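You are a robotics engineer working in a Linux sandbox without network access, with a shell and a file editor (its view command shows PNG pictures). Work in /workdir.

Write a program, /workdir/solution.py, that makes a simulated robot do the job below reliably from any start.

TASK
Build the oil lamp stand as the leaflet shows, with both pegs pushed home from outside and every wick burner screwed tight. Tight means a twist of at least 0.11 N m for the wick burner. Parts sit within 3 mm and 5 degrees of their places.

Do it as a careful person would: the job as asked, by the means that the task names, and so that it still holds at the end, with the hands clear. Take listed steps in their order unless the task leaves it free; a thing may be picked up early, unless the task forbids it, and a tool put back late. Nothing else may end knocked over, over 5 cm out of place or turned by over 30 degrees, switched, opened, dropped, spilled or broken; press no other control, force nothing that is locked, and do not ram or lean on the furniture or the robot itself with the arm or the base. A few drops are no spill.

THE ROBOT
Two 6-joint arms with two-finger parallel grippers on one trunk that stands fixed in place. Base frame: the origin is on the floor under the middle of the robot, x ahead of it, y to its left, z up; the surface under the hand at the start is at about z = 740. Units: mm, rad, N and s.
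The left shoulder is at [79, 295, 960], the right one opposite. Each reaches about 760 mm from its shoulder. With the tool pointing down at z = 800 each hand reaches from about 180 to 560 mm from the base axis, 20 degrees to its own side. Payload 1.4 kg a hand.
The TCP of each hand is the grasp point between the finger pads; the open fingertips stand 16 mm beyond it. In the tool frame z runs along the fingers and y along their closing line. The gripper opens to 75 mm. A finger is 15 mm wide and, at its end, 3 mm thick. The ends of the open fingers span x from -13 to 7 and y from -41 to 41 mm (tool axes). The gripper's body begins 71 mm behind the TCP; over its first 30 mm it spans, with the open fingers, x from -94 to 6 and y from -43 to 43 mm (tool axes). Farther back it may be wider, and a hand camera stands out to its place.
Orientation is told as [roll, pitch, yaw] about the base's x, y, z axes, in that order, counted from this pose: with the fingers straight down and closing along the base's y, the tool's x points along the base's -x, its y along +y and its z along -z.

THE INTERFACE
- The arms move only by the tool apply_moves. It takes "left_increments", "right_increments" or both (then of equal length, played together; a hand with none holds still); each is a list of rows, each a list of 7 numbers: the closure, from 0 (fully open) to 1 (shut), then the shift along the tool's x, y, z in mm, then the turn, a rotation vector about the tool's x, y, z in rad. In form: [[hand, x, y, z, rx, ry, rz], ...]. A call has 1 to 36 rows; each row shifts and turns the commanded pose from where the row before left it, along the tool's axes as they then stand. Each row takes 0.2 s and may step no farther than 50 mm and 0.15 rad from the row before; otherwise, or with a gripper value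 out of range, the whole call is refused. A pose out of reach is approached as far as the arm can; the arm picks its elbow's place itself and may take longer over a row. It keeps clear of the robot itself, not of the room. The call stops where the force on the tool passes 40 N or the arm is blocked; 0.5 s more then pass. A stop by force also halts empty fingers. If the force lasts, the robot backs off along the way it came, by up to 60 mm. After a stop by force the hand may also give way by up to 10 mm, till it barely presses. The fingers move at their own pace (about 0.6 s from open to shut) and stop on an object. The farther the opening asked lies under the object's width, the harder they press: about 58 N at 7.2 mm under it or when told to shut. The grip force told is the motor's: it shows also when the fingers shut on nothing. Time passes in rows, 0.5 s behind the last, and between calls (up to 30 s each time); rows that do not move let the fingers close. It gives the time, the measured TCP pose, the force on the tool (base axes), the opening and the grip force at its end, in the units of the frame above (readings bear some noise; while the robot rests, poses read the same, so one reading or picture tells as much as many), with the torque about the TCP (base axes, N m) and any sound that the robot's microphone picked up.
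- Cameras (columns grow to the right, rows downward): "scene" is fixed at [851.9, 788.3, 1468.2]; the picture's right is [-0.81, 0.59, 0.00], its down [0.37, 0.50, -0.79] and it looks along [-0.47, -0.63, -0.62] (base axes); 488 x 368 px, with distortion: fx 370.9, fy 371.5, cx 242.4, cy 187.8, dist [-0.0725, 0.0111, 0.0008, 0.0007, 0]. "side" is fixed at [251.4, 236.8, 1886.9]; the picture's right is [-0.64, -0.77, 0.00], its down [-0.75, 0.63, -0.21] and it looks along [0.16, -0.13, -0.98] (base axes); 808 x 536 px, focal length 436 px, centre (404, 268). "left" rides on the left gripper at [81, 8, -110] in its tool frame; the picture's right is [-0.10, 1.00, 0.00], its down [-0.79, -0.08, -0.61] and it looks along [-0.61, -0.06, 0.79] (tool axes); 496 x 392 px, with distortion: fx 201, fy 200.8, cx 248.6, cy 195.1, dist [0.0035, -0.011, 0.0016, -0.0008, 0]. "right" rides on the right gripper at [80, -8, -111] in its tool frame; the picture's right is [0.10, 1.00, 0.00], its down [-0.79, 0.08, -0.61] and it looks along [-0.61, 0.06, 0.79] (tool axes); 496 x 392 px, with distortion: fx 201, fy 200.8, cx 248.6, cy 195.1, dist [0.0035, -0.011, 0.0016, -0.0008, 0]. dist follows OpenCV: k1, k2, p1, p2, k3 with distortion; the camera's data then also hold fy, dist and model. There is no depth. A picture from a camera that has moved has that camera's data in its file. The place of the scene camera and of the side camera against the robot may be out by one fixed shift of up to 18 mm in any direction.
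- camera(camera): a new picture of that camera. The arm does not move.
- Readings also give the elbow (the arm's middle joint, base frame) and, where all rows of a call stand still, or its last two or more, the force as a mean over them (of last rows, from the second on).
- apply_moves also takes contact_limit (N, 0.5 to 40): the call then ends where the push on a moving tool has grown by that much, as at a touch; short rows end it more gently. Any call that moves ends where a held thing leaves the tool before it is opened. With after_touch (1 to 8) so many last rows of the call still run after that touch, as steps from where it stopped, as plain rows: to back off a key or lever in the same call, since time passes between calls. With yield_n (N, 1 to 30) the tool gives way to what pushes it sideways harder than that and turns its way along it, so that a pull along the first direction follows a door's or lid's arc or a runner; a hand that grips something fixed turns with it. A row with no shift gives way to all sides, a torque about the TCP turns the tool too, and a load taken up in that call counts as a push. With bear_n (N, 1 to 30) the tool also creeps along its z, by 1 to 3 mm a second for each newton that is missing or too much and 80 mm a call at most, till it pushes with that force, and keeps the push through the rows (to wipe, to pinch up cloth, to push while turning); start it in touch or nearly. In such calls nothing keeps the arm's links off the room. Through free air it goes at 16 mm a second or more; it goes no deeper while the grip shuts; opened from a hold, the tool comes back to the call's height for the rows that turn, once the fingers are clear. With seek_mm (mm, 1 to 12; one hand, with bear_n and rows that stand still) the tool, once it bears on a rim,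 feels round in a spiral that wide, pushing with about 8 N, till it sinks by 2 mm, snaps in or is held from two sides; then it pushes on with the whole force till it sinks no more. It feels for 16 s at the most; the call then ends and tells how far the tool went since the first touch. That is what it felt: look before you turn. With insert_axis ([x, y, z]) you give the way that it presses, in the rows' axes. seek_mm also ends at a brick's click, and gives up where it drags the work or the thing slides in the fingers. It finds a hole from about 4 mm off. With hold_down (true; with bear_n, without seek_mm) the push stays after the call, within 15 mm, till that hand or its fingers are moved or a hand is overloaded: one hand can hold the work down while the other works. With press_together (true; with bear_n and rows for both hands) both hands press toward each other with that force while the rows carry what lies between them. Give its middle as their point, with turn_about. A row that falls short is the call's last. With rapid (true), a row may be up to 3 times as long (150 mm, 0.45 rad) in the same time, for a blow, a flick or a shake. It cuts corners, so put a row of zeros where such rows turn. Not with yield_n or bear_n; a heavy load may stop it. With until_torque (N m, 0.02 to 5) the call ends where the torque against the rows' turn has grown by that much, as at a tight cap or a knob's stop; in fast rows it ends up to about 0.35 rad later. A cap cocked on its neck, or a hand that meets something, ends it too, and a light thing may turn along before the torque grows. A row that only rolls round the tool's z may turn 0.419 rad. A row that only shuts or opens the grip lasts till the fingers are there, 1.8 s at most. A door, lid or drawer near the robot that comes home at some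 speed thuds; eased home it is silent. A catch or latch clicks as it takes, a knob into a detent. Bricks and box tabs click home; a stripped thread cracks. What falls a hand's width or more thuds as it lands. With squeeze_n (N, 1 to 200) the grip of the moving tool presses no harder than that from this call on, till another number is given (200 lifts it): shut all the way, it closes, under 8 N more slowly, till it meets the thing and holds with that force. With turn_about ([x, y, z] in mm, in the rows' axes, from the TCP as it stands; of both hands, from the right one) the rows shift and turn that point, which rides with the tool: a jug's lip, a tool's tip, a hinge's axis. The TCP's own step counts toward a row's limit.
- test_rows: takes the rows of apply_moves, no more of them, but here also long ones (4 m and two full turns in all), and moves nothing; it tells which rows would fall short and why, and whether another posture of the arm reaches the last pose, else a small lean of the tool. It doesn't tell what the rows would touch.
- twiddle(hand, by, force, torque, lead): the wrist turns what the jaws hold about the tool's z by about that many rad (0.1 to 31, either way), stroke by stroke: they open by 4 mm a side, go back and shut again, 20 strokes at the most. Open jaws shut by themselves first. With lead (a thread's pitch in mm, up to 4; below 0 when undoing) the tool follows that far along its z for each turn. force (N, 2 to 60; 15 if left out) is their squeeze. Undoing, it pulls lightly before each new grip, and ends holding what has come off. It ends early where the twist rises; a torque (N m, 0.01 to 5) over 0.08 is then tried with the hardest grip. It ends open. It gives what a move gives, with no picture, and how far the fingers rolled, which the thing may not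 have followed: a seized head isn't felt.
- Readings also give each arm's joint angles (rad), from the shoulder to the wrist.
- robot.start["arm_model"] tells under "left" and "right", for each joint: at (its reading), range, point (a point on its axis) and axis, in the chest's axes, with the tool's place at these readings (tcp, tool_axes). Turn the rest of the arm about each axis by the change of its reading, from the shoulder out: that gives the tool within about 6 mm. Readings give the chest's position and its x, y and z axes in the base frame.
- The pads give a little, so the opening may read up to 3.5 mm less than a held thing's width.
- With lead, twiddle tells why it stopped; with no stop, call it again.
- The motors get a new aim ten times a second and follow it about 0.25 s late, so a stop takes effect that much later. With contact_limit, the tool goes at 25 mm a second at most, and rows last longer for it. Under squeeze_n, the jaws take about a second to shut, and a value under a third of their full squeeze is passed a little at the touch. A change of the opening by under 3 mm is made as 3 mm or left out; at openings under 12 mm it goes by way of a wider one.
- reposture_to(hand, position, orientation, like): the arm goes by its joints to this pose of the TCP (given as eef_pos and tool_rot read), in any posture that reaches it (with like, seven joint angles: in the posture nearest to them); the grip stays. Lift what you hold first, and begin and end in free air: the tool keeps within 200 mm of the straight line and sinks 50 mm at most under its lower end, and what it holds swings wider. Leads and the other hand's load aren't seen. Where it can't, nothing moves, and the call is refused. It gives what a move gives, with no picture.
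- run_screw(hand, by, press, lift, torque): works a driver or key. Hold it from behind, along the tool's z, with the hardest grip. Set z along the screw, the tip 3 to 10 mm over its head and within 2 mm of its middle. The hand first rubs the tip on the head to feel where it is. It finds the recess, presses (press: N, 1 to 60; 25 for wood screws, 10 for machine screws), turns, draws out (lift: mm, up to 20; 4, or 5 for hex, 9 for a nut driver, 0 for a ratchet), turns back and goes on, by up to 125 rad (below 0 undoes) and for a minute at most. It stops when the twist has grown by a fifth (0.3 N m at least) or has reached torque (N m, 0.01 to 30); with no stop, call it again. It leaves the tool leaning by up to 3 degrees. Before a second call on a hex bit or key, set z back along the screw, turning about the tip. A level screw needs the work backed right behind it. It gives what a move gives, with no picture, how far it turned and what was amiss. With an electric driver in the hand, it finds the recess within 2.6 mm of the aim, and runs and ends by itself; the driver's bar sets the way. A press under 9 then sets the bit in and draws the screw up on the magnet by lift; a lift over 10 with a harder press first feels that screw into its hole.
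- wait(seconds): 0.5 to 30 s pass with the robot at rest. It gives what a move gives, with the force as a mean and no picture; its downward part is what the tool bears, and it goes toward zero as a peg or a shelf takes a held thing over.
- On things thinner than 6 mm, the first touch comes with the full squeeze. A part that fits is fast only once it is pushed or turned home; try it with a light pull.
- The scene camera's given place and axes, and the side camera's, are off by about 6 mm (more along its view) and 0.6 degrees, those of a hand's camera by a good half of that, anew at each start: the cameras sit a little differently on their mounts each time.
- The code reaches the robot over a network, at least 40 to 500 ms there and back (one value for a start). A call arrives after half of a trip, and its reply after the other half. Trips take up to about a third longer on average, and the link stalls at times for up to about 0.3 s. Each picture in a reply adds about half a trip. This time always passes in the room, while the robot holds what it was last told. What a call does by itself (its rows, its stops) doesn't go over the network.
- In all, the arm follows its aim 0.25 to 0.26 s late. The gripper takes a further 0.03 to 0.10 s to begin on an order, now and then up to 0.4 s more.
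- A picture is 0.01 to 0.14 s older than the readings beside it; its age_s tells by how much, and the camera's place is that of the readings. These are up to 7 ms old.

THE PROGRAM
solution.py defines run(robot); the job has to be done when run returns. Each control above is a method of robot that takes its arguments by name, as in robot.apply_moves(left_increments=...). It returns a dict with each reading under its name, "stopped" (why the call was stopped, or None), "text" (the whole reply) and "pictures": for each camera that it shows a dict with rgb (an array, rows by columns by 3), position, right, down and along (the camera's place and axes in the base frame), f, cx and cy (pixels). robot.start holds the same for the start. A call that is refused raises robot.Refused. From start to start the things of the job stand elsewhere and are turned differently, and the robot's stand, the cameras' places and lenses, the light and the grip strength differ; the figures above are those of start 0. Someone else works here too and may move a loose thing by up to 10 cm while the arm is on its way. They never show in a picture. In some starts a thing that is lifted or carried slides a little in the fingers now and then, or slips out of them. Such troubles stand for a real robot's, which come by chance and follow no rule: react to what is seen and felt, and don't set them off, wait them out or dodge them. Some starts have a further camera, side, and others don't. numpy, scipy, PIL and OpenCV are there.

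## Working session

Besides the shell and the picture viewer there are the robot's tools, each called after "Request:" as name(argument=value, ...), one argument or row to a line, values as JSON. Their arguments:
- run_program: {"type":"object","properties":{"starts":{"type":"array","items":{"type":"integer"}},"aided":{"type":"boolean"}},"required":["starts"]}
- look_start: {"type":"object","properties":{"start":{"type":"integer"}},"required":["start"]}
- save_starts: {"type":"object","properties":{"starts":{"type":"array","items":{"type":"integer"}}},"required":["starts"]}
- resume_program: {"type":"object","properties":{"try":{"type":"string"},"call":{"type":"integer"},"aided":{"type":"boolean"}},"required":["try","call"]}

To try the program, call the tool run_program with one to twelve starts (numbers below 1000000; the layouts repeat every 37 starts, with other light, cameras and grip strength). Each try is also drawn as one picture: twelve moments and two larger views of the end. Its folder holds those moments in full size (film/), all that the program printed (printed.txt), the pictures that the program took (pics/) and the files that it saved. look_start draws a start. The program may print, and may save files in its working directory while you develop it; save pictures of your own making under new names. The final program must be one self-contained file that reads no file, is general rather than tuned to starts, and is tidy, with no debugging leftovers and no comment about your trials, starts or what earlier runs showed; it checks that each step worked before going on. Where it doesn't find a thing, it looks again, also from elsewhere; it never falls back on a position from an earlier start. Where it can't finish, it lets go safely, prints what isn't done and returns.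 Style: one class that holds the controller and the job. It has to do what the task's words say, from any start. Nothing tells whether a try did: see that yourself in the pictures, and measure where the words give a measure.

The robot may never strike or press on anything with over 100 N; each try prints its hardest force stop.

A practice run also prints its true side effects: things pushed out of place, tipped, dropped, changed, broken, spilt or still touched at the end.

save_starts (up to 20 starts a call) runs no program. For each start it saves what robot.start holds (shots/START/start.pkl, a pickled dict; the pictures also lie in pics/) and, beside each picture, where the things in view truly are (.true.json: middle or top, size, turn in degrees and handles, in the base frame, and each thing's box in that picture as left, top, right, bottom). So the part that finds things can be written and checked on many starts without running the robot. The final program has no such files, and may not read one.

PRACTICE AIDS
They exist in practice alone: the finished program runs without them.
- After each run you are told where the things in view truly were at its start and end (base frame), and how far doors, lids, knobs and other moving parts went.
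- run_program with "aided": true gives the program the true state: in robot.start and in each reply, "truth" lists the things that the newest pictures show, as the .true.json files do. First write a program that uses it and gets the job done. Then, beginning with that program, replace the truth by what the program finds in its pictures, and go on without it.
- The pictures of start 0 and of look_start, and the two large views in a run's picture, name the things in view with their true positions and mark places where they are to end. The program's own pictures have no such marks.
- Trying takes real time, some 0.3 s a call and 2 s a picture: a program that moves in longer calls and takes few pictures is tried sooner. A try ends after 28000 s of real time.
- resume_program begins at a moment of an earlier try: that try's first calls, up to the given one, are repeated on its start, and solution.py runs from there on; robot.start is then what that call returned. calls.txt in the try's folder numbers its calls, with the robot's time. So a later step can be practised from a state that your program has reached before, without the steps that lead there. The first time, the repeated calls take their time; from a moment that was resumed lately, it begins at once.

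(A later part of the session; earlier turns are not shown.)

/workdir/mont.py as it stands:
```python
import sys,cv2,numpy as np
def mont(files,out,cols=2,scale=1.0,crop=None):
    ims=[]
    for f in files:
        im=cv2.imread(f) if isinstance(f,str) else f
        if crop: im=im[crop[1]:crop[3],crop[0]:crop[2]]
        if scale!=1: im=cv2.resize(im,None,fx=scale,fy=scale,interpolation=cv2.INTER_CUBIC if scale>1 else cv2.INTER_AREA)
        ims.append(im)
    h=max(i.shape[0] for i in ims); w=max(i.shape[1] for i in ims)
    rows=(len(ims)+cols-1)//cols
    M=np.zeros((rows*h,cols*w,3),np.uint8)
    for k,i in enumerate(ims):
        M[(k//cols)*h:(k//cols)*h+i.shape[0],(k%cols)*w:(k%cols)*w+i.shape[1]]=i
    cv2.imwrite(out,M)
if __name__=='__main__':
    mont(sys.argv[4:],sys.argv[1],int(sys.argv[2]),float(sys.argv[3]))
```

Request:
run_program(
  starts=[137,119,133,111,114,115,116,121,15,132,136,147],
)

```text
start 137: the program ran to its end; ended at 632 s after 300 calls; force stops 0; side effects: none; picture: runs/034_start137/film.png
truly, at the start (base frame, mm): lamp stand base middle [566.0, 5.0, 755.0], turned -83.0 degrees; lamp rail middle [443.0, 77.0, 749.0], turned -90.0 degrees; stand post middle [715.0, 395.0, 796.0], turned -103.0 degrees; locking peg middle [345.0, 190.0, 748.0], turned -119.0 degrees; stand post middle [707.0, -99.0, 796.0], turned 146.0 degrees; locking peg middle [336.0, -82.0, 748.0], turned -63.0 degrees; green oil lamp middle [700.0, 250.0, 766.0], turned 97.0 degrees; glass chimney middle [523.0, 384.0, 771.0], turned 145.0 degrees; yellow oil lamp middle [497.0, 519.0, 766.0], turned -168.0 degrees; glass chimney middle [377.0, 341.0, 771.0], turned 164.0 degrees; yellow oil lamp middle [711.0, -33.0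, 766.0], turned 177.0 degrees; glass chimney middle [402.0, -199.0, 771.0], turned 36.0 degrees; green oil lamp middle [414.0, -372.0, 766.0], turned -15.0 degrees; glass chimney middle [450.0, -263.0, 771.0], turned 90.0 degrees; crescent finial middle [679.0, -212.0, 828.0], turned -163.0 degrees; wick burner middle [344.0, 58.0, 757.0], turned 109.0 degrees
truly, at the end (base frame, mm): lamp stand base middle [566.0, 5.0, 755.0], turned -83.0 degrees; lamp rail middle [566.0, 6.0, 827.0], turned -83.0 degrees; stand post middle [545.0, 182.0, 804.0], turned -83.0 degrees; locking peg middle [543.0, 197.0, 844.0], turned 97.0 degrees; stand post middle [587.0, -172.0, 804.0], turned 97.0 degrees; locking peg middle [336.0, -82.0, 748.0], turned -63.0 degrees; green oil lamp middle [700.0, 250.0, 766.0], turned 97.0 degrees; glass chimney middle [523.0, 384.0, 771.0], turned 145.0 degrees; yellow oil lamp middle [497.0, 519.0, 766.0], turned -168.0 degrees; glass chimney middle [377.0, 341.0, 771.0], turned 164.0 degrees; yellow oil lamp middle [680.0, 23.0, 766.0], turned 179.0 degrees; glass chimney middle [402.0, -199.0, 771.0], turned 36.0 degrees; green oil lamp middle [414.0, -372.0, 766.0], turned -15.0 degrees; glass chimney middle [450.0, -263.0, 771.0], turned 90.0 degrees; crescent finial middle [679.0, -212.0, 828.0], turned -163.0 degrees; wick burner middle [344.0, 58.0, 757.0], turned 109.0 degrees
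Setback: the yellow is not where it was
Setback: no grip reaches the peg
Setback: no grip reaches the peg
Setback: no grip reaches the peg
Setback: no grip reaches the peg
Setback: no grip reaches the peg
Setback: no grip reaches the peg
Setback: no grip reaches the peg
Setback: no grip reaches the peg
Setback: no grip reaches the peg
Setback: no grip reaches the peg
Setback: no grip reaches the peg
Setback: no grip reaches the peg
Not done: peg, peg, green, yellow, yellow, green, burner, burner, burner, burner, chimney, chimney, chimney, chimney, finial

start 119: the program ran to its end; ended at 2593 s after 1245 calls; force stops 0; side effects: none; picture: runs/034_start119/film.png
truly, at the start (base frame, mm): lamp stand base middle [396.0, 112.0, 755.0], turned -90.0 degrees; lamp rail middle [291.0, 120.0, 749.0], turned -90.0 degrees; stand post middle [497.0, 65.0, 796.0], turned 165.0 degrees; locking peg middle [171.0, 198.0, 748.0], turned -95.0 degrees; stand post middle [409.0, -276.0, 796.0], turned 79.0 degrees; locking peg middle [185.0, -18.0, 748.0], turned -51.0 degrees; green oil lamp middle [325.0, 371.0, 766.0], turned 42.0 degrees; glass chimney middle [520.0, 194.0, 771.0], turned -144.0 degrees; yellow oil lamp middle [455.0, 425.0, 766.0], turned -47.0 degrees; glass chimney middle [216.0, 293.0, 771.0], turned -89.0 degrees; yellow oil lamp middle [402.0, -199.0, 766.0], turned -117.0 degrees; glass chimney middle [555.0, -182.0, 771.0], turned 152.0 degrees; green oil lamp middle [487.0, -354.0, 766.0], turned 168.0 degrees; glass chimney middle [211.0, -110.0, 771.0], turned -15.0 degrees; crescent finial middle [439.0, -143.0, 828.0], turned 176.0 degrees; wick burner middle [177.0, 363.0, 757.0], turned -108.0 degrees
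truly, at the end (base frame, mm): lamp stand base middle [396.0, 112.0, 755.0], turned -90.0 degrees; lamp rail middle [396.0, 113.0, 827.0], turned -90.0 degrees; stand post middle [397.0, 290.0, 804.0], turned 90.0 degrees; locking peg middle [395.0, -72.0, 844.0], turned -91.0 degrees; stand post middle [396.0, -66.0, 804.0], turned 90.0 degrees; locking peg middle [398.0, 299.0, 844.0], turned -90.0 degrees; green oil lamp middle [397.0, 237.0, 850.0], turned 82.0 degrees; glass chimney middle [396.0, 64.0, 897.0], turned -104.0 degrees; yellow oil lamp middle [395.0, 161.0, 850.0], turned -14.0 degrees; glass chimney middle [396.0, 238.0, 897.0], turned -146.0 degrees; yellow oil lamp middle [396.0, 65.0, 850.0], turned -50.0 degrees; glass chimney middle [395.0, -12.0, 897.0], turned 175.0 degrees; green oil lamp middle [395.0, -13.0, 850.0], turned -78.0 degrees; glass chimney middle [394.0, 162.0, 897.0], turned 15.0 degrees; crescent finial middle [396.0, 113.0, 912.0], turned -91.0 degrees; wick burner middle [395.0, 161.0, 884.0], turned -161.0 degrees
Setback: the finial does not sit right
The lamp stand is built.

start 133: the program ran to its end; ended at 2410 s after 1028 calls; force stops 0; side effects: none; picture: runs/034_start133/film.png
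truly, at the start (base frame, mm): lamp stand base middle [406.0, 20.0, 755.0], turned -90.0 degrees; lamp rail middle [300.0, 56.0, 749.0], turned -88.0 degrees; stand post middle [550.0, 106.0, 796.0], turned 137.0 degrees; locking peg middle [231.0, 68.0, 748.0], turned -103.0 degrees; stand post middle [511.0, 32.0, 796.0], turned 111.0 degrees; locking peg middle [189.0, -66.0, 748.0], turned -95.0 degrees; green oil lamp middle [300.0, 316.0, 766.0], turned 107.0 degrees; glass chimney middle [213.0, 469.0, 771.0], turned 88.0 degrees; yellow oil lamp middle [541.0, 292.0, 766.0], turned -98.0 degrees; glass chimney middle [529.0, 185.0, 771.0], turned 38.0 degrees; yellow oil lamp middle [538.0, -115.0, 766.0], turned 101.0 degrees; glass chimney middle [501.0, -238.0, 771.0], turned -4.0 degrees; green oil lamp middle [662.0, -251.0, 766.0], turned -34.0 degrees; glass chimney middle [333.0, -256.0, 771.0], turned 171.0 degrees; crescent finial middle [217.0, -459.0, 747.0], turned -6.0 degrees; wick burner middle [320.0, 505.0, 757.0], turned -64.0 degrees
truly, at the end (base frame, mm): lamp stand base middle [406.0, 20.0, 755.0], turned -90.0 degrees; lamp rail middle [406.0, 21.0, 827.0], turned -90.0 degrees; stand post middle [406.0, -158.0, 804.0], turned 90.0 degrees; locking peg middle [406.0, 205.0, 844.0], turned 90.0 degrees; stand post middle [406.0, 198.0, 804.0], turned 90.0 degrees; locking peg middle [405.0, -164.0, 844.0], turned 90.0 degrees; green oil lamp middle [406.0, 145.0, 850.0], turned -81.0 degrees; glass chimney middle [407.0, 146.0, 897.0], turned -32.0 degrees; yellow oil lamp middle [405.0, 69.0, 850.0], turned 64.0 degrees; glass chimney middle [406.0, 68.0, 897.0], turned 60.0 degrees; yellow oil lamp middle [405.0, -27.0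, 850.0], turned 85.0 degrees; glass chimney middle [406.0, -26.0, 897.0], turned 38.0 degrees; green oil lamp middle [406.0, -105.0, 850.0], turned -144.0 degrees; glass chimney middle [407.0, -105.0, 897.0], turned -141.0 degrees; crescent finial middle [406.0, 21.0, 912.0], turned 83.0 degrees; wick burner middle [405.0, 69.0, 884.0], turned 66.0 degrees
The lamp stand is built.

start 111: the program ran to its end; ended at 2496 s after 1247 calls; force stops 0; side effects: none; picture: runs/034_start111/film.png
truly, at the start (base frame, mm): lamp stand base middle [497.0, 5.0, 755.0], turned -89.0 degrees; lamp rail middle [395.0, 32.0, 749.0], turned -90.0 degrees; stand post middle [521.0, 284.0, 796.0], turned -147.0 degrees; locking peg middle [312.0, 83.0, 748.0], turned -91.0 degrees; stand post middle [609.0, 9.0, 796.0], turned 98.0 degrees; locking peg middle [271.0, -73.0, 748.0], turned -74.0 degrees; green oil lamp middle [704.0, 262.0, 766.0], turned 98.0 degrees; glass chimney middle [666.0, 83.0, 771.0], turned -68.0 degrees; yellow oil lamp middle [423.0, 509.0, 766.0], turned -106.0 degrees; glass chimney middle [504.0, 346.0, 771.0], turned -164.0 degrees; yellow oil lamp middle [388.0, -267.0, 766.0], turned -166.0 degrees; glass chimney middle [336.0, -376.0, 771.0], turned -166.0 degrees; green oil lamp middle [544.0, -462.0, 766.0], turned 144.0 degrees; glass chimney middle [762.0, -261.0, 771.0], turned 171.0 degrees; crescent finial middle [628.0, -145.0, 828.0], turned 138.0 degrees; wick burner middle [437.0, 369.0, 757.0], turned 83.0 degrees
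truly, at the end (base frame, mm): lamp stand base middle [497.0, 5.0, 755.0], turned -89.0 degrees; lamp rail middle [498.0, 4.0, 827.0], turned -89.0 degrees; stand post middle [494.0, 183.0, 804.0], turned -89.0 degrees; locking peg middle [494.0, 189.0, 844.0], turned 91.0 degrees; stand post middle [501.0, -173.0, 804.0], turned 91.0 degrees; locking peg middle [501.0, -180.0, 844.0], turned 91.0 degrees; green oil lamp middle [496.0, 129.0, 850.0], turned 4.0 degrees; glass chimney middle [498.0, -43.0, 897.0], turned -45.0 degrees; yellow oil lamp middle [498.0, 53.0, 850.0], turned 80.0 degrees; glass chimney middle [497.0, 128.0, 897.0], turned 170.0 degrees; yellow oil lamp middle [498.0, -45.0, 850.0], turned -29.0 degrees; glass chimney middle [499.0, -122.0, 897.0], turned -116.0 degrees; green oil lamp middle [499.0, -121.0, 850.0], turned 180.0 degrees; glass chimney middle [500.0, 53.0, 897.0], turned -178.0 degrees; crescent finial middle [498.0, 4.0, 912.0], turned 91.0 degrees; wick burner middle [498.0, 53.0, 884.0], turned -71.0 degrees
Setback: the hand does not get to the chimney
Setback: the hand does not get to the chimney
The lamp stand is built.

start 114: the program ran to its end; ended at 3173 s after 1376 calls; force stops 0; side effects: none; picture: runs/034_start114/film.png
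truly, at the start (base frame, mm): lamp stand base middle [477.0, -48.0, 755.0], turned 95.0 degrees; lamp rail middle [341.0, 40.0, 749.0], turned -92.0 degrees; stand post middle [342.0, 303.0, 796.0], turned -126.0 degrees; locking peg middle [239.0, 40.0, 748.0], turned -108.0 degrees; stand post middle [369.0, -423.0, 796.0], turned 43.0 degrees; locking peg middle [252.0, -95.0, 748.0], turned -94.0 degrees; green oil lamp middle [550.0, 309.0, 766.0], turned 62.0 degrees; glass chimney middle [549.0, 433.0, 771.0], turned -141.0 degrees; yellow oil lamp middle [339.0, 426.0, 766.0], turned -175.0 degrees; glass chimney middle [514.0, 210.0, 771.0], turned 111.0 degrees; yellow oil lamp middle [434.0, -327.0, 766.0], turned 79.0 degrees; glass chimney middle [639.0, -246.0, 771.0], turned -162.0 degrees; green oil lamp middle [563.0, -414.0, 766.0], turned 81.0 degrees; glass chimney middle [353.0, -335.0, 771.0], turned -118.0 degrees; crescent finial middle [464.0, -424.0, 828.0], turned -106.0 degrees; wick burner middle [466.0, 283.0, 757.0], turned -169.0 degrees
truly, at the end (base frame, mm): lamp stand base middle [477.0, -48.0, 755.0], turned 95.0 degrees; lamp rail middle [477.0, -47.0, 827.0], turned -85.0 degrees; stand post middle [462.0, 130.0, 804.0], turned -85.0 degrees; locking peg middle [462.0, 136.0, 844.0], turned 95.0 degrees; stand post middle [493.0, -225.0, 804.0], turned 95.0 degrees; locking peg middle [494.0, -231.0, 844.0], turned 95.0 degrees; green oil lamp middle [465.0, 78.0, 850.0], turned -6.0 degrees; glass chimney middle [465.0, 79.0, 897.0], turned 177.0 degrees; yellow oil lamp middle [472.0, 1.0, 850.0], turned 6.0 degrees; glass chimney middle [473.0, 0.0, 897.0], turned 49.0 degrees; yellow oil lamp middle [480.0, -95.0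, 850.0], turned 93.0 degrees; glass chimney middle [481.0, -94.0, 897.0], turned -168.0 degrees; green oil lamp middle [488.0, -173.0, 850.0], turned 151.0 degrees; glass chimney middle [488.0, -173.0, 897.0], turned -96.0 degrees; crescent finial middle [477.0, -47.0, 912.0], turned -85.0 degrees; wick burner middle [472.0, 1.0, 884.0], turned 44.0 degrees
Setback: the finial does not find its seat
Setback: the finial is not where it was
The lamp stand is built.

start 115: the program ran to its end; ended at 3069 s after 1390 calls; force stops 0; side effects: none; picture: runs/034_start115/film.png
truly, at the start (base frame, mm): lamp stand base middle [510.0, -29.0, 755.0], turned -90.0 degrees; lamp rail middle [407.0, 64.0, 749.0], turned -89.0 degrees; stand post middle [616.0, -27.0, 796.0], turned -48.0 degrees; locking peg middle [331.0, 117.0, 748.0], turned -79.0 degrees; stand post middle [547.0, -517.0, 796.0], turned -120.0 degrees; locking peg middle [331.0, -130.0, 748.0], turned -85.0 degrees; green oil lamp middle [296.0, 221.0, 766.0], turned 135.0 degrees; glass chimney middle [573.0, 248.0, 771.0], turned 142.0 degrees; yellow oil lamp middle [613.0, 335.0, 766.0], turned 132.0 degrees; glass chimney middle [651.0, 151.0, 771.0], turned -10.0 degrees; yellow oil lamp middle [343.0, -266.0, 766.0], turned 87.0 degrees; glass chimney middle [705.0, -410.0, 771.0], turned 130.0 degrees; green oil lamp middle [455.0, -458.0, 766.0], turned 12.0 degrees; glass chimney middle [278.0, -237.0, 771.0], turned 82.0 degrees; crescent finial middle [629.0, -172.0, 828.0], turned -78.0 degrees; wick burner middle [293.0, -54.0, 757.0], turned -126.0 degrees
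truly, at the end (base frame, mm): lamp stand base middle [510.0, -29.0, 755.0], turned -90.0 degrees; lamp rail middle [510.0, -29.0, 827.0], turned -90.0 degrees; stand post middle [509.0, 149.0, 804.0], turned -90.0 degrees; locking peg middle [509.0, 155.0, 844.0], turned 90.0 degrees; stand post middle [511.0, -207.0, 804.0], turned -90.0 degrees; locking peg middle [511.0, -214.0, 844.0], turned 90.0 degrees; green oil lamp middle [510.0, 96.0, 850.0], turned 96.0 degrees; glass chimney middle [510.0, 95.0, 897.0], turned 119.0 degrees; yellow oil lamp middle [511.0, 19.0, 850.0], turned 127.0 degrees; glass chimney middle [510.0, -78.0, 897.0], turned -16.0 degrees; yellow oil lamp middle [510.0, -76.0, 850.0], turned -169.0 degrees; glass chimney middle [510.0, 19.0, 897.0], turned 150.0 degrees; green oil lamp middle [511.0, -154.0, 850.0], turned 55.0 degrees; glass chimney middle [510.0, -153.0, 897.0], turned 48.0 degrees; crescent finial middle [510.0, -29.0, 912.0], turned -88.0 degrees; wick burner middle [511.0, 19.0, 884.0], turned -77.0 degrees
Setback: the peg does not sit right
Setback: no clear way for the right arm
Setback: no clear way for the right arm
Setback: the finial does not sit right
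The lamp stand is built.

start 116: the program ran to its end; ended at 2572 s after 1355 calls; force stops 0; side effects: none; picture: runs/034_start116/film.png
truly, at the start (base frame, mm): lamp stand base middle [399.0, -67.0, 755.0], turned -93.0 degrees; lamp rail middle [287.0, -46.0, 749.0], turned -89.0 degrees; stand post middle [494.0, 331.0, 796.0], turned -33.0 degrees; locking peg middle [192.0, 84.0, 748.0], turned -107.0 degrees; stand post middle [541.0, -106.0, 796.0], turned -169.0 degrees; locking peg middle [210.0, -97.0, 748.0], turned -90.0 degrees; green oil lamp middle [421.0, 319.0, 766.0], turned 175.0 degrees; glass chimney middle [315.0, 233.0, 771.0], turned -80.0 degrees; yellow oil lamp middle [201.0, 252.0, 766.0], turned 6.0 degrees; glass chimney middle [512.0, 266.0, 771.0], turned 141.0 degrees; yellow oil lamp middle [217.0, -412.0, 766.0], turned -59.0 degrees; glass chimney middle [463.0, -461.0, 771.0], turned -47.0 degrees; green oil lamp middle [403.0, -378.0, 766.0], turned -52.0 degrees; glass chimney middle [296.0, -349.0, 771.0], turned -89.0 degrees; crescent finial middle [519.0, 22.0, 828.0], turned -117.0 degrees; wick burner middle [504.0, 113.0, 757.0], turned -21.0 degrees
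truly, at the end (base frame, mm): lamp stand base middle [399.0, -67.0, 755.0], turned -93.0 degrees; lamp rail middle [400.0, -66.0, 827.0], turned -94.0 degrees; stand post middle [410.0, 111.0, 804.0], turned -93.0 degrees; locking peg middle [411.0, 117.0, 844.0], turned 86.0 degrees; stand post middle [389.0, -244.0, 804.0], turned -93.0 degrees; locking peg middle [389.0, -251.0, 844.0], turned 86.0 degrees; green oil lamp middle [407.0, 58.0, 850.0], turned 39.0 degrees; glass chimney middle [407.0, 58.0, 897.0], turned -97.0 degrees; yellow oil lamp middle [402.0, -18.0, 850.0], turned 44.0 degrees; glass chimney middle [403.0, -19.0, 897.0], turned 105.0 degrees; yellow oil lamp middle [397.0, -115.0, 850.0], turned 114.0 degrees; glass chimney middle [398.0, -115.0, 897.0], turned 27.0 degrees; green oil lamp middle [391.0, -191.0, 850.0], turned -177.0 degrees; glass chimney middle [390.0, -191.0, 897.0], turned -49.0 degrees; crescent finial middle [400.0, -66.0, 912.0], turned -94.0 degrees; wick burner middle [402.0, -18.0, 884.0], turned -178.0 degrees
Setback: the peg does not sit right
Setback: the green is not where it was
Setback: the finial does not sit right
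The lamp stand is built.

start 121: the program ran to its end; ended at 2760 s after 1276 calls; force stops 0; side effects: none; picture: runs/034_start121/film.png
truly, at the start (base frame, mm): lamp stand base middle [436.0, 176.0, 755.0], turned -90.0 degrees; lamp rail middle [335.0, 128.0, 749.0], turned -90.0 degrees; stand post middle [300.0, 456.0, 796.0], turned -112.0 degrees; locking peg middle [247.0, 60.0, 748.0], turned -101.0 degrees; stand post middle [610.0, 76.0, 796.0], turned -160.0 degrees; locking peg middle [339.0, -128.0, 748.0], turned -65.0 degrees; green oil lamp middle [535.0, 477.0, 766.0], turned -87.0 degrees; glass chimney middle [419.0, 454.0, 771.0], turned 170.0 degrees; yellow oil lamp middle [261.0, 278.0, 766.0], turned 83.0 degrees; glass chimney middle [238.0, 517.0, 771.0], turned 32.0 degrees; yellow oil lamp middle [625.0, -139.0, 766.0], turned -139.0 degrees; glass chimney middle [370.0, -378.0, 771.0], turned 180.0 degrees; green oil lamp middle [276.0, -145.0, 766.0], turned -76.0 degrees; glass chimney middle [584.0, -55.0, 771.0], turned -90.0 degrees; crescent finial middle [435.0, -157.0, 828.0], turned 159.0 degrees; wick burner middle [543.0, 251.0, 757.0], turned 131.0 degrees
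truly, at the end (base frame, mm): lamp stand base middle [436.0, 177.0, 755.0], turned -90.0 degrees; lamp rail middle [437.0, 178.0, 827.0], turned -90.0 degrees; stand post middle [436.0, 356.0, 804.0], turned -90.0 degrees; locking peg middle [436.0, 362.0, 844.0], turned 90.0 degrees; stand post middle [437.0, 0.0, 804.0], turned 90.0 degrees; locking peg middle [438.0, -7.0, 844.0], turned 90.0 degrees; green oil lamp middle [438.0, 54.0, 850.0], turned -33.0 degrees; glass chimney middle [437.0, 302.0, 897.0], turned 105.0 degrees; yellow oil lamp middle [436.0, 226.0, 850.0], turned -61.0 degrees; glass chimney middle [436.0, 226.0, 897.0], turned -7.0 degrees; yellow oil lamp middle [436.0, 130.0, 850.0], turned -35.0 degrees; glass chimney middle [438.0, 54.0, 897.0], turned -117.0 degrees; green oil lamp middle [436.0, 302.0, 850.0], turned 180.0 degrees; glass chimney middle [436.0, 132.0, 897.0], turned -62.0 degrees; crescent finial middle [437.0, 178.0, 912.0], turned -90.0 degrees; wick burner middle [436.0, 302.0, 884.0], turned 54.0 degrees
The lamp stand is built.

start 15: the program ran to its end; ended at 2207 s after 1064 calls; force stops 0; side effects: none; picture: runs/034_start15/film.png
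truly, at the start (base frame, mm): lamp stand base middle [456.0, 20.0, 755.0], turned -90.0 degrees; lamp rail middle [334.0, 25.0, 749.0], turned -92.0 degrees; stand post middle [556.0, 43.0, 796.0], turned 114.0 degrees; locking peg middle [237.0, 22.0, 748.0], turned -114.0 degrees; stand post middle [559.0, -13.0, 796.0], turned 150.0 degrees; locking peg middle [254.0, -76.0, 748.0], turned -103.0 degrees; green oil lamp middle [577.0, 174.0, 766.0], turned 91.0 degrees; glass chimney middle [403.0, 308.0, 771.0], turned 64.0 degrees; yellow oil lamp middle [322.0, 466.0, 766.0], turned 27.0 degrees; glass chimney middle [394.0, 441.0, 771.0], turned -68.0 degrees; yellow oil lamp middle [325.0, -261.0, 766.0], turned 78.0 degrees; glass chimney middle [401.0, -329.0, 771.0], turned -12.0 degrees; green oil lamp middle [438.0, -259.0, 766.0], turned -24.0 degrees; glass chimney middle [595.0, -225.0, 771.0], turned -138.0 degrees; crescent finial middle [460.0, -424.0, 828.0], turned 13.0 degrees; wick burner middle [228.0, 220.0, 757.0], turned 85.0 degrees
truly, at the end (base frame, mm): lamp stand base middle [456.0, 20.0, 755.0], turned -90.0 degrees; lamp rail middle [456.0, 21.0, 827.0], turned -90.0 degrees; stand post middle [456.0, -158.0, 804.0], turned 90.0 degrees; locking peg middle [457.0, 205.0, 844.0], turned 90.0 degrees; stand post middle [457.0, 198.0, 804.0], turned 90.0 degrees; locking peg middle [456.0, -164.0, 844.0], turned 90.0 degrees; green oil lamp middle [456.0, 145.0, 850.0], turned -75.0 degrees; glass chimney middle [457.0, 70.0, 897.0], turned 37.0 degrees; yellow oil lamp middle [457.0, 70.0, 850.0], turned 103.0 degrees; glass chimney middle [456.0, 145.0, 897.0], turned -125.0 degrees; yellow oil lamp middle [456.0, -26.0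, 850.0], turned -22.0 degrees; glass chimney middle [456.0, -25.0, 897.0], turned 23.0 degrees; green oil lamp middle [455.0, -104.0, 850.0], turned 78.0 degrees; glass chimney middle [456.0, -104.0, 897.0], turned -156.0 degrees; crescent finial middle [456.0, 21.0, 912.0], turned 89.0 degrees; wick burner middle [456.0, -26.0, 884.0], turned -89.0 degrees
Setback: the hand does not get to the post
Setback: the chimney is not where it was
The lamp stand is built.

start 132: the program ran to its end; ended at 2969 s after 1248 calls; force stops 0; side effects: none; picture: runs/034_start132/film.png
truly, at the start (base frame, mm): lamp stand base middle [466.0, 100.0, 755.0], turned 93.0 degrees; lamp rail middle [333.0, 105.0, 749.0], turned -90.0 degrees; stand post middle [293.0, 425.0, 796.0], turned 85.0 degrees; locking peg middle [273.0, 253.0, 748.0], turned -107.0 degrees; stand post middle [581.0, 65.0, 796.0], turned -155.0 degrees; locking peg middle [278.0, 37.0, 748.0], turned -83.0 degrees; green oil lamp middle [356.0, 357.0, 766.0], turned -95.0 degrees; glass chimney middle [442.0, 368.0, 771.0], turned 105.0 degrees; yellow oil lamp middle [631.0, 450.0, 766.0], turned 40.0 degrees; glass chimney middle [332.0, 530.0, 771.0], turned -82.0 degrees; yellow oil lamp middle [418.0, -350.0, 766.0], turned 109.0 degrees; glass chimney middle [340.0, -224.0, 771.0], turned -108.0 degrees; green oil lamp middle [540.0, -309.0, 766.0], turned 86.0 degrees; glass chimney middle [242.0, -191.0, 771.0], turned -66.0 degrees; crescent finial middle [398.0, -182.0, 828.0], turned -76.0 degrees; wick burner middle [393.0, 478.0, 757.0], turned 58.0 degrees
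truly, at the end (base frame, mm): lamp stand base middle [466.0, 100.0, 755.0], turned 93.0 degrees; lamp rail middle [466.0, 101.0, 827.0], turned -87.0 degrees; stand post middle [456.0, 279.0, 804.0], turned 93.0 degrees; locking peg middle [456.0, 285.0, 844.0], turned 93.0 degrees; stand post middle [477.0, -77.0, 804.0], turned 93.0 degrees; locking peg middle [477.0, -85.0, 844.0], turned 93.0 degrees; green oil lamp middle [459.0, 225.0, 850.0], turned -34.0 degrees; glass chimney middle [459.0, 225.0, 897.0], turned 41.0 degrees; yellow oil lamp middle [464.0, 148.0, 850.0], turned -162.0 degrees; glass chimney middle [465.0, 148.0, 897.0], turned -149.0 degrees; yellow oil lamp middle [468.0, 53.0, 850.0], turned 131.0 degrees; glass chimney middle [467.0, 53.0, 897.0], turned -83.0 degrees; green oil lamp middle [474.0, -24.0, 850.0], turned -25.0 degrees; glass chimney middle [473.0, -23.0, 897.0], turned -112.0 degrees; crescent finial middle [467.0, 102.0, 912.0], turned -88.0 degrees; wick burner middle [459.0, 225.0, 884.0], turned 120.0 degrees
Setback: the hand does not get to the chimney
Setback: the hand does not get to the finial
The lamp stand is built.

start 136: the program ran to its end; ended at 2358 s after 1090 calls; force stops 0; side effects: none; picture: runs/034_start136/film.png
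truly, at the start (base frame, mm): lamp stand base middle [466.0, -38.0, 755.0], turned -95.0 degrees; lamp rail middle [336.0, -72.0, 749.0], turned -89.0 degrees; stand post middle [538.0, 286.0, 796.0], turned 95.0 degrees; locking peg middle [264.0, 98.0, 748.0], turned -64.0 degrees; stand post middle [366.0, -371.0, 796.0], turned 110.0 degrees; locking peg middle [240.0, -169.0, 748.0], turned -105.0 degrees; green oil lamp middle [355.0, 253.0, 766.0], turned -39.0 degrees; glass chimney middle [586.0, 86.0, 771.0], turned -145.0 degrees; yellow oil lamp middle [448.0, 356.0, 766.0], turned -167.0 degrees; glass chimney middle [477.0, 237.0, 771.0], turned 16.0 degrees; yellow oil lamp middle [580.0, -20.0, 766.0], turned 116.0 degrees; glass chimney middle [411.0, -297.0, 771.0], turned -62.0 degrees; green oil lamp middle [658.0, -295.0, 766.0], turned 26.0 degrees; glass chimney middle [357.0, -442.0, 771.0], turned -153.0 degrees; crescent finial middle [538.0, -458.0, 828.0], turned -179.0 degrees; wick burner middle [367.0, 359.0, 757.0], turned 78.0 degrees
truly, at the end (base frame, mm): lamp stand base middle [466.0, -38.0, 755.0], turned -95.0 degrees; lamp rail middle [466.0, -39.0, 827.0], turned -95.0 degrees; stand post middle [481.0, 139.0, 804.0], turned 85.0 degrees; locking peg middle [481.0, 145.0, 844.0], turned 85.0 degrees; stand post middle [451.0, -216.0, 804.0], turned 85.0 degrees; locking peg middle [450.0, -222.0, 844.0], turned 85.0 degrees; green oil lamp middle [476.0, 85.0, 850.0], turned 45.0 degrees; glass chimney middle [469.0, 9.0, 897.0], turned -95.0 degrees; yellow oil lamp middle [468.0, 10.0, 850.0], turned 6.0 degrees; glass chimney middle [477.0, 85.0, 897.0], turned -3.0 degrees; yellow oil lamp middle [460.0, -88.0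, 850.0], turned 29.0 degrees; glass chimney middle [459.0, -87.0, 897.0], turned -14.0 degrees; green oil lamp middle [454.0, -163.0, 850.0], turned 48.0 degrees; glass chimney middle [453.0, -163.0, 897.0], turned -97.0 degrees; crescent finial middle [465.0, -39.0, 912.0], turned -96.0 degrees; wick burner middle [468.0, 10.0, 884.0], turned -104.0 degrees
The lamp stand is built.

start 147: the program ran to its end; ended at 2625 s after 1249 calls; force stops 0; side effects: none; picture: runs/034_start147/film.png
truly, at the start (base frame, mm): lamp stand base middle [544.0, -66.0, 755.0], turned -91.0 degrees; lamp rail middle [446.0, -24.0, 749.0], turned -90.0 degrees; stand post middle [668.0, 136.0, 796.0], turned 108.0 degrees; locking peg middle [390.0, 113.0, 748.0], turned -101.0 degrees; stand post middle [408.0, -338.0, 796.0], turned 132.0 degrees; locking peg middle [360.0, -206.0, 748.0], turned -84.0 degrees; green oil lamp middle [670.0, -66.0, 766.0], turned 175.0 degrees; glass chimney middle [487.0, 355.0, 771.0], turned 67.0 degrees; yellow oil lamp middle [405.0, 349.0, 766.0], turned -128.0 degrees; glass chimney middle [445.0, 264.0, 771.0], turned -14.0 degrees; yellow oil lamp middle [765.0, -354.0, 766.0], turned 94.0 degrees; glass chimney middle [660.0, -264.0, 771.0], turned -130.0 degrees; green oil lamp middle [626.0, -344.0, 766.0], turned 178.0 degrees; glass chimney middle [559.0, -379.0, 771.0], turned -56.0 degrees; crescent finial middle [399.0, -516.0, 828.0], turned -11.0 degrees; wick burner middle [380.0, -110.0, 757.0], turned -97.0 degrees
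truly, at the end (base frame, mm): lamp stand base middle [544.0, -66.0, 755.0], turned -91.0 degrees; lamp rail middle [544.0, -66.0, 827.0], turned -91.0 degrees; stand post middle [546.0, 112.0, 804.0], turned 89.0 degrees; locking peg middle [546.0, 119.0, 844.0], turned 89.0 degrees; stand post middle [542.0, -244.0, 804.0], turned 89.0 degrees; locking peg middle [542.0, -250.0, 844.0], turned 89.0 degrees; green oil lamp middle [545.0, 58.0, 850.0], turned -20.0 degrees; glass chimney middle [545.0, 59.0, 897.0], turned 32.0 degrees; yellow oil lamp middle [544.0, -17.0, 850.0], turned -29.0 degrees; glass chimney middle [545.0, -18.0, 897.0], turned -26.0 degrees; yellow oil lamp middle [545.0, -113.0, 850.0], turned 122.0 degrees; glass chimney middle [546.0, -113.0, 897.0], turned -133.0 degrees; green oil lamp middle [542.0, -191.0, 850.0], turned -89.0 degrees; glass chimney middle [543.0, -192.0, 897.0], turned -39.0 degrees; crescent finial middle [544.0, -66.0, 912.0], turned 88.0 degrees; wick burner middle [542.0, -191.0, 884.0], turned -47.0 degrees
The lamp stand is built.
```

```bash
cd /workdir
for d in runs/034_*; do n=${d##*start}; [ -f $d/lay.pkl ] && cp $d/lay.pkl v/lay$((n%37)).pkl; done
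for r in 133 119 115 116 114; do echo == $r; awk '/MOVE finial/{f=1} f' runs/034_start$r/ev.txt | grep -v "  look\|  relax\| CK " | grep -v "tap rim\|  sink\|  feel\|  wit " | cut -c1-190; done
```

```text
== 133
 987 2291.1 MOVE finial[228.0, -370.0, 747.0] right -> seat [408.0, 21.0, 825.0] w 14 tilt 0 90
 996 2314.2   shut [12.8] [14]
1007 2347.1   WITNESS finial [0.7, -0.1, -1.3, 0.5, 0.1, -0.1]
1027 2401.0   confirm finial [0.5, 0.8, -1.4, 0.3, -0.1, -2.6] [0.1, 0.3, -0.2, -0.1, 0.0, 1.0]
1028 2409.8 END []
== 119
1138 2370.6 MOVE finial[440.0, -145.0, 740.0] right -> seat [398.0, 112.0, 825.0] w 14 tilt 30 30
1147 2393.6   shut [12.8] [14]
1159 2421.2   WITNESS finial [-2.0, -0.2, -1.4, 0.1, -0.0, -0.1]
1192 2480.7   confirm finial [-0.0, -1.1, 0.7, -0.1, -0.4, 0.7] [0.1, -0.4, -1.2, 0.8, -0.1, 7.9]
1192 2480.7 SETBACK Setback the finial does not sit right advance>carry_out>insert>confirm
1192 2480.7 RECOVER
1195 2485.7   missing []
1195 2485.7 MOVE finial[399.0, 112.0, 823.0] right -> seat [398.0, 112.0, 825.0] w 14 tilt 30 30
1204 2509.7   shut [13.0] [14]
1214 2532.0   WITNESS finial [-0.5, 0.2, 0.4, -0.2, -0.1, -0.1]
1244 2587.9   confirm finial [1.1, 0.5, -0.5, 1.2, -0.6, -0.1] [-0.1, -0.1, -0.0, 0.6, -0.3, -3.0]
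1245 2593.2 END []
== 115
1211 2683.8 MOVE finial[631.0, -171.0, 740.0] right -> stop [340.0, 165.0, 740.0] w 14 tilt 70 70
1220 2710.1   shut [13.0] [14]
1223 2712.7 SETBACK Setback no clear way for the right arm advance>carry_out>set_down>travel>route
1223 2712.7 RECOVER
1240 2742.6   missing []
1240 2742.6 MOVE finial[634.0, -172.0, 740.0] right -> stop [340.0, 165.0, 740.0] w 14 tilt 70 70
1248 2762.7   shut [13.0] [14]
1252 2766.4 SETBACK Setback no clear way for the right arm advance>carry_out>set_down>travel>route
1252 2766.4 RECOVER
1268 2795.8   missing []
1268 2795.8 MOVE finial[636.0, -172.0, 740.0] right -> stop [340.0, 165.0, 740.0] w 14 tilt 70 70
1276 2816.3   shut [13.0] [14]
1293 2850.7 MOVE finial[339.0, 167.0, 739.0] right -> seat [513.0, -28.0, 824.0] w 14 tilt 31 30
1302 2872.2   shut [13.0] [14]
1312 2899.1   WITNESS finial [-1.0, -0.3, -0.4, 4.9, 1.2, 7.7]
1342 2958.7   confirm finial [0.5, 0.9, -0.7, 0.8, -0.7, 1.1] [-0.2, 0.3, -1.1, 0.4, -0.0, 4.9]
1342 2958.7 SETBACK Setback the finial does not sit right advance>carry_out>insert>confirm
1342 2958.7 RECOVER
1345 2965.1   missing []
1345 2965.1 MOVE finial[512.0, -29.0, 823.0] left -> seat [513.0, -29.0, 824.0] w 14 tilt 40 40
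1354 2988.9   shut [13.0] [14]
1363 3010.1   WITNESS finial [-2.4, -0.3, -0.0, 0.3, -0.0, 0.1]
1379 3036.4   press [(6, 2.7)] []
1389 3060.9   confirm finial [-1.9, 0.2, -0.5, 0.8, 0.7, 1.4] [-0.1, 0.1, -0.1, 0.4, 0.2, 1.9]
1390 3069.2 END []
== 116
1152 2234.3 MOVE finial[521.0, 20.0, 740.0] right -> seat [402.0, -68.0, 825.0] w 14 tilt 30 30
1160 2248.6   shut [12.9] [14]
1173 2281.7   WITNESS finial [1.9, 0.1, 1.7, -0.0, 0.7, 0.0]
1192 2305.6   press [(6, -0.7)] []
1195 2310.6   press [(11, -0.4)] []
1217 2338.5   press [(6, -0.3)] []
1220 2343.4   press [(11, -0.4)] []
1230 2366.3   WITNESS finial [29.1, 0.5, -16.4, -0.2, 18.3, 0.4]
1240 2384.3   press [(6, -0.2)] []
1243 2388.8   press [(11, -0.2)] []
1261 2411.0   press [(6, -0.2)] []
1264 2415.6   press [(11, -0.2)] []
1298 2475.3   confirm finial [3.1, -0.3, -1.2, 1.5, 2.5, -8.4] [0.6, -0.7, -1.7, 1.3, 1.1, -9.5]
1298 2475.3 SETBACK Setback the finial does not sit right advance>carry_out>insert>confirm
1298 2475.3 RECOVER
1301 2480.6   missing []
1301 2480.6 MOVE finial[403.0, -68.0, 823.0] right -> seat [403.0, -68.0, 825.0] w 14 tilt 19 20
1309 2495.5   shut [12.9] [14]
1320 2521.3   WITNESS finial [0.7, -0.7, -0.7, 0.4, 0.4, -0.0]
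1354 2566.5   confirm finial [1.4, -0.1, -0.7, 0.8, -0.6, -0.5] [-0.1, -0.2, -0.1, 0.5, -0.3, -1.4]
1355 2571.7 END []
== 114
1044 2448.4 MOVE finial[464.0, -424.0, 740.0] right -> seat [478.0, -47.0, 825.0] w 14 tilt 20 20
1053 2469.4   shut [13.0] [14]
1064 2503.4   WITNESS finial [0.8, 0.2, -2.2, -0.1, 0.6, 0.0]
1107 2591.0   WITNESS finial [-0.1, 0.1, -1.1, -0.0, -0.1, 0.0]
1159 2694.3   WITNESS finial [0.5, 0.0, -0.1, -0.0, 0.4, 0.0]
1205 2800.1   WITNESS finial [0.8, -0.0, -0.1, 0.0, -0.1, 0.0]
1247 2885.9   press [(6, 0.6)] []
1250 2891.6   press [(11, -0.2)] []
1258 2913.5   WITNESS finial [1.2, -0.1, -0.4, 0.1, 0.5, 0.0]
1272 2949.0 SETBACK Setback the finial does not find its seat advance>carry_out>insert>enter
1272 2949.0 RECOVER
1284 2976.6   missing []
1284 2976.6 MOVE finial[464.0, -423.0, 743.0] right -> seat [479.0, -48.0, 825.0] w 14 tilt 60 60
1290 2995.5 SETBACK Setback the finial is not where it was advance>carry_out>pick>approach>check
1290 2995.5 RECOVER
1294 3004.5   missing []
1294 3004.5 MOVE finial[465.0, -421.0, 739.0] right -> seat [479.0, -47.0, 824.0] w 14 tilt 65 65
1302 3024.1   shut [13.0] [14]
1316 3058.6   WITNESS finial [0.2, -0.2, 1.0, -1.0, -0.4, -0.6]
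1342 3105.8   WITNESS finial [-1.9, -0.0, -0.8, 0.1, -0.0, 0.0]
1375 3164.9   confirm finial [0.7, -1.2, -0.1, 0.3, 0.1, 0.1] [0.3, -0.3, -0.2, 0.2, -0.0, -1.4]
1376 3172.6 END []
```

```bash
cd /workdir && grep "MOVE\|SETBACK\|RAIL\|RESCUE\|CK" runs/034_start137/ev.txt | head -24 | cut -c1-190; cat dev/y3.py
```

```text
  37   62.1 CK 37
  37   62.1 CK 37
  37   62.1 RESCUE
  37   62.1 MOVE yellow[713.0, -34.0, 740.0] right -> stop [385.0, -510.0, 740.0] w 18 tilt 56 56
  41   89.5 SETBACK Setback the yellow is not where it was advance>carry_out>pick>approach>check
  50  112.2 CK 50
  50  112.2 MOVE post[716.0, 396.0, 740.0] left -> seat [547.0, 182.0, 748.0] w 24 tilt 50 50
 108  200.4 CK 108
 108  200.4 MOVE post[710.0, -99.0, 740.0] left -> seat [590.0, -172.0, 748.0] w 22 tilt 70 70
 176  303.7 CK 176
 176  303.7 RAIL
 232  382.9 CK 232
 232  382.9 MOVE peg[333.0, 166.0, 748.0] left -> seat [548.0, 174.0, 845.0] w 16 tilt 10 10
 272  448.9 CK 272
 272  448.9 SETBACK Setback no grip reaches the peg advance>next_move
 274  464.5 CK 274
 274  464.5 SETBACK Setback no grip reaches the peg advance>next_move
 278  484.4 CK 278
 278  484.4 SETBACK Setback no grip reaches the peg advance>next_move
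 280  498.9 CK 280
 280  498.9 SETBACK Setback no grip reaches the peg advance>next_move
 282  512.9 CK 282
 282  512.9 SETBACK Setback no grip reaches the peg advance>next_move
 284  526.4 CK 284
from y import *
import live,glob
j=live.load(glob.glob(f'/workdir/runs/{sys.argv[1]}/ck_{sys.argv[2]}_*')[0],None,LampStand)
for t in j.loose(sys.argv[3]):
    print(t.kind,F(j.where(t)[:3,3]),F(j.where(t)[:3,2],2));why(j,t,j.bodies(t),4)
    st=j.start_of(t,j.bodies(t));print(np.round(st.best.min(1),1))
    st=j.start_of(t,j.bodies(*j.loose()));print(np.round(st.best.min(1),1))
print([(t.kind,F(j.where(t)[:2,3],0)) for t in j.things if j.where(t)[0,3]<300])
```

```bash
cd /workdir && awk '$1>=987' runs/034_start133/ev.txt | grep -v relax | cut -c1-220; cat m.sh; ls runs/034_start133/o | sort -n | tail -14 | tr '\n' ' '
```

```text
 987 2291.1   look l release>sight 11/1 ['peg:0.48/0.94/0.27/b0.0'] 
 987 2291.1   confirm chimney [-0.4, -1.7, -0.5, -0.6, 0.5, 0.0] [-0.0, -1.1, -0.1, -0.1, 0.1, 0.0]
 987 2291.1 CK 987
 987 2291.1 MOVE finial[228.0, -370.0, 747.0] right -> seat [408.0, 21.0, 825.0] w 14 tilt 0 90
 990 2302.0   look r check>sight 1/0  
 992 2305.4   look r check>sight 0/1  
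 994 2309.0   look r check>sight 1/0  
 996 2314.2   shut [12.8] [14]
 997 2314.2   look r carry_out>pick 1/0   load finial sup0.89 n94 col0.99 w0.47 step[0.4, 0.3, 0.1, 0.2, 0.7, -0.1]
 999 2316.9   look r pick>check_load 1/0   load finial sup0.75 n95 col0.99 w0.38 step[0.1, 0.2, 0.2, 0.2, 1.3, -0.0]
1003 2332.1   look r align>check_load 5/1 ['chimney:0.63/1.00/0.29/b0.0']  load finial sup0.87 n96 col0.99 w0.49 step[0.4, -0.1, 0.0, -0.1, -0.1, -0.9]
1005 2339.6   wit True sup0.96 n26 w0.84
1007 2347.1   look r align>witness 7/0   load finial sup0.90 n93 col0.99 w0.51 step[0.2, -0.1, -0.7, -0.1, 0.2, -0.5]
1007 2347.1   WITNESS finial [0.7, -0.1, -1.3, 0.5, 0.1, -0.1]
1012 2354.0   look r align>check_load 8/1 ['chimney:0.42/1.00/0.29/b0.0']  load finial sup0.91 n95 col0.99 w0.49 step[0.2, -0.0, 0.0, -0.0, -0.0, -0.6]
1013 2357.2   tap rim 12 [0.6, 0.2, 16.2] [-0.1, 0.8, 5.7, 0.2, 0.0, -0.0] up 0
1014 2357.2   look r enter>check_load 10/0   load finial sup0.92 n91 col0.99 w0.61 step[0.2, 0.0, 0.0, 0.0, -0.0, -0.4]
1015 2360.2   sink -3.0 0 [0.2, 1.1, 6.2, -0.2, -0.1, -0.4] [1.0, 1.1, -1.1, -0.2, -0.2, -0.5] [-0.2, 0.4, 2.0]
1019 2366.3   look r release>sight 10/1 ['chimney:0.47/1.00/0.43/b0.0'] 
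1022 2380.4   look r see_heading>peek 7/0  
1025 2394.4   look l see_heading>peek 4/1 ['finial:0.50/0.99/0.51/b0.0'] 
1027 2401.0   look l confirm>peek 7/0  
1027 2401.0   confirm finial [0.5, 0.8, -1.4, 0.3, -0.1, -2.6] [0.1, 0.3, -0.2, -0.1, 0.0, 1.0]
1028 2409.8 END []
1028 2409.8 CK 1028
#!/bin/bash
# m.sh RUN cols scale call...
d=$(ls -d runs/$1* | head -1); c=$2; s=$3; shift 3; f=(); for n in "$@"; do f+=("$d/o/$n.jpg"); done
python mont.py v/m.png $c $s "${f[@]}"
990.jpg 992.jpg 994.jpg 997.jpg 999.jpg 1003.jpg 1005.jpg 1007.jpg 1012.jpg 1014.jpg 1019.jpg 1022.jpg 1025.jpg 1027.jpg 
```

```bash
cd /workdir && cat crop.sh mont.py | head -30; ./m.sh 034_start133 2 0.8 1012 1022 1025 1027
```

```text
#!/bin/bash
# crop.sh RUN x0 y0 x1 y1 scale cols call...
python - "$@" <<'PY'
import sys,glob,cv2,numpy as np
r=glob.glob(f'/workdir/runs/{sys.argv[1]}*')[0];x0,y0,x1,y1=map(int,sys.argv[2:6]);s=float(sys.argv[6]);c=int(sys.argv[7]);T=[]
for n in sys.argv[8:]:
    im=cv2.resize(cv2.imread(f'{r}/o/{n}.jpg')[y0:y1,x0:x1],None,fx=s,fy=s,interpolation=cv2.INTER_CUBIC)
    im=(255*(im/255.)**.75).astype(np.uint8);cv2.putText(im,n,(4,16),0,.6,(0,255,255),1);T.append(im)
while len(T)%c: T.append(0*T[0])
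cv2.imwrite('/workdir/v/m.png',np.vstack([np.hstack(T[i:i+c]) for i in range(0,len(T),c)]))
PY
import sys,cv2,numpy as np
def mont(files,out,cols=2,scale=1.0,crop=None):
    ims=[]
    for f in files:
        im=cv2.imread(f) if isinstance(f,str) else f
        if crop: im=im[crop[1]:crop[3],crop[0]:crop[2]]
        if scale!=1: im=cv2.resize(im,None,fx=scale,fy=scale,interpolation=cv2.INTER_CUBIC if scale>1 else cv2.INTER_AREA)
        ims.append(im)
    h=max(i.shape[0] for i in ims); w=max(i.shape[1] for i in ims)
    rows=(len(ims)+cols-1)//cols
    M=np.zeros((rows*h,cols*w,3),np.uint8)
    for k,i in enumerate(ims):
        M[(k//cols)*h:(k//cols)*h+i.shape[0],(k%cols)*w:(k%cols)*w+i.shape[1]]=i
    cv2.imwrite(out,M)
if __name__=='__main__':
    mont(sys.argv[4:],sys.argv[1],int(sys.argv[2]),float(sys.argv[3]))
```

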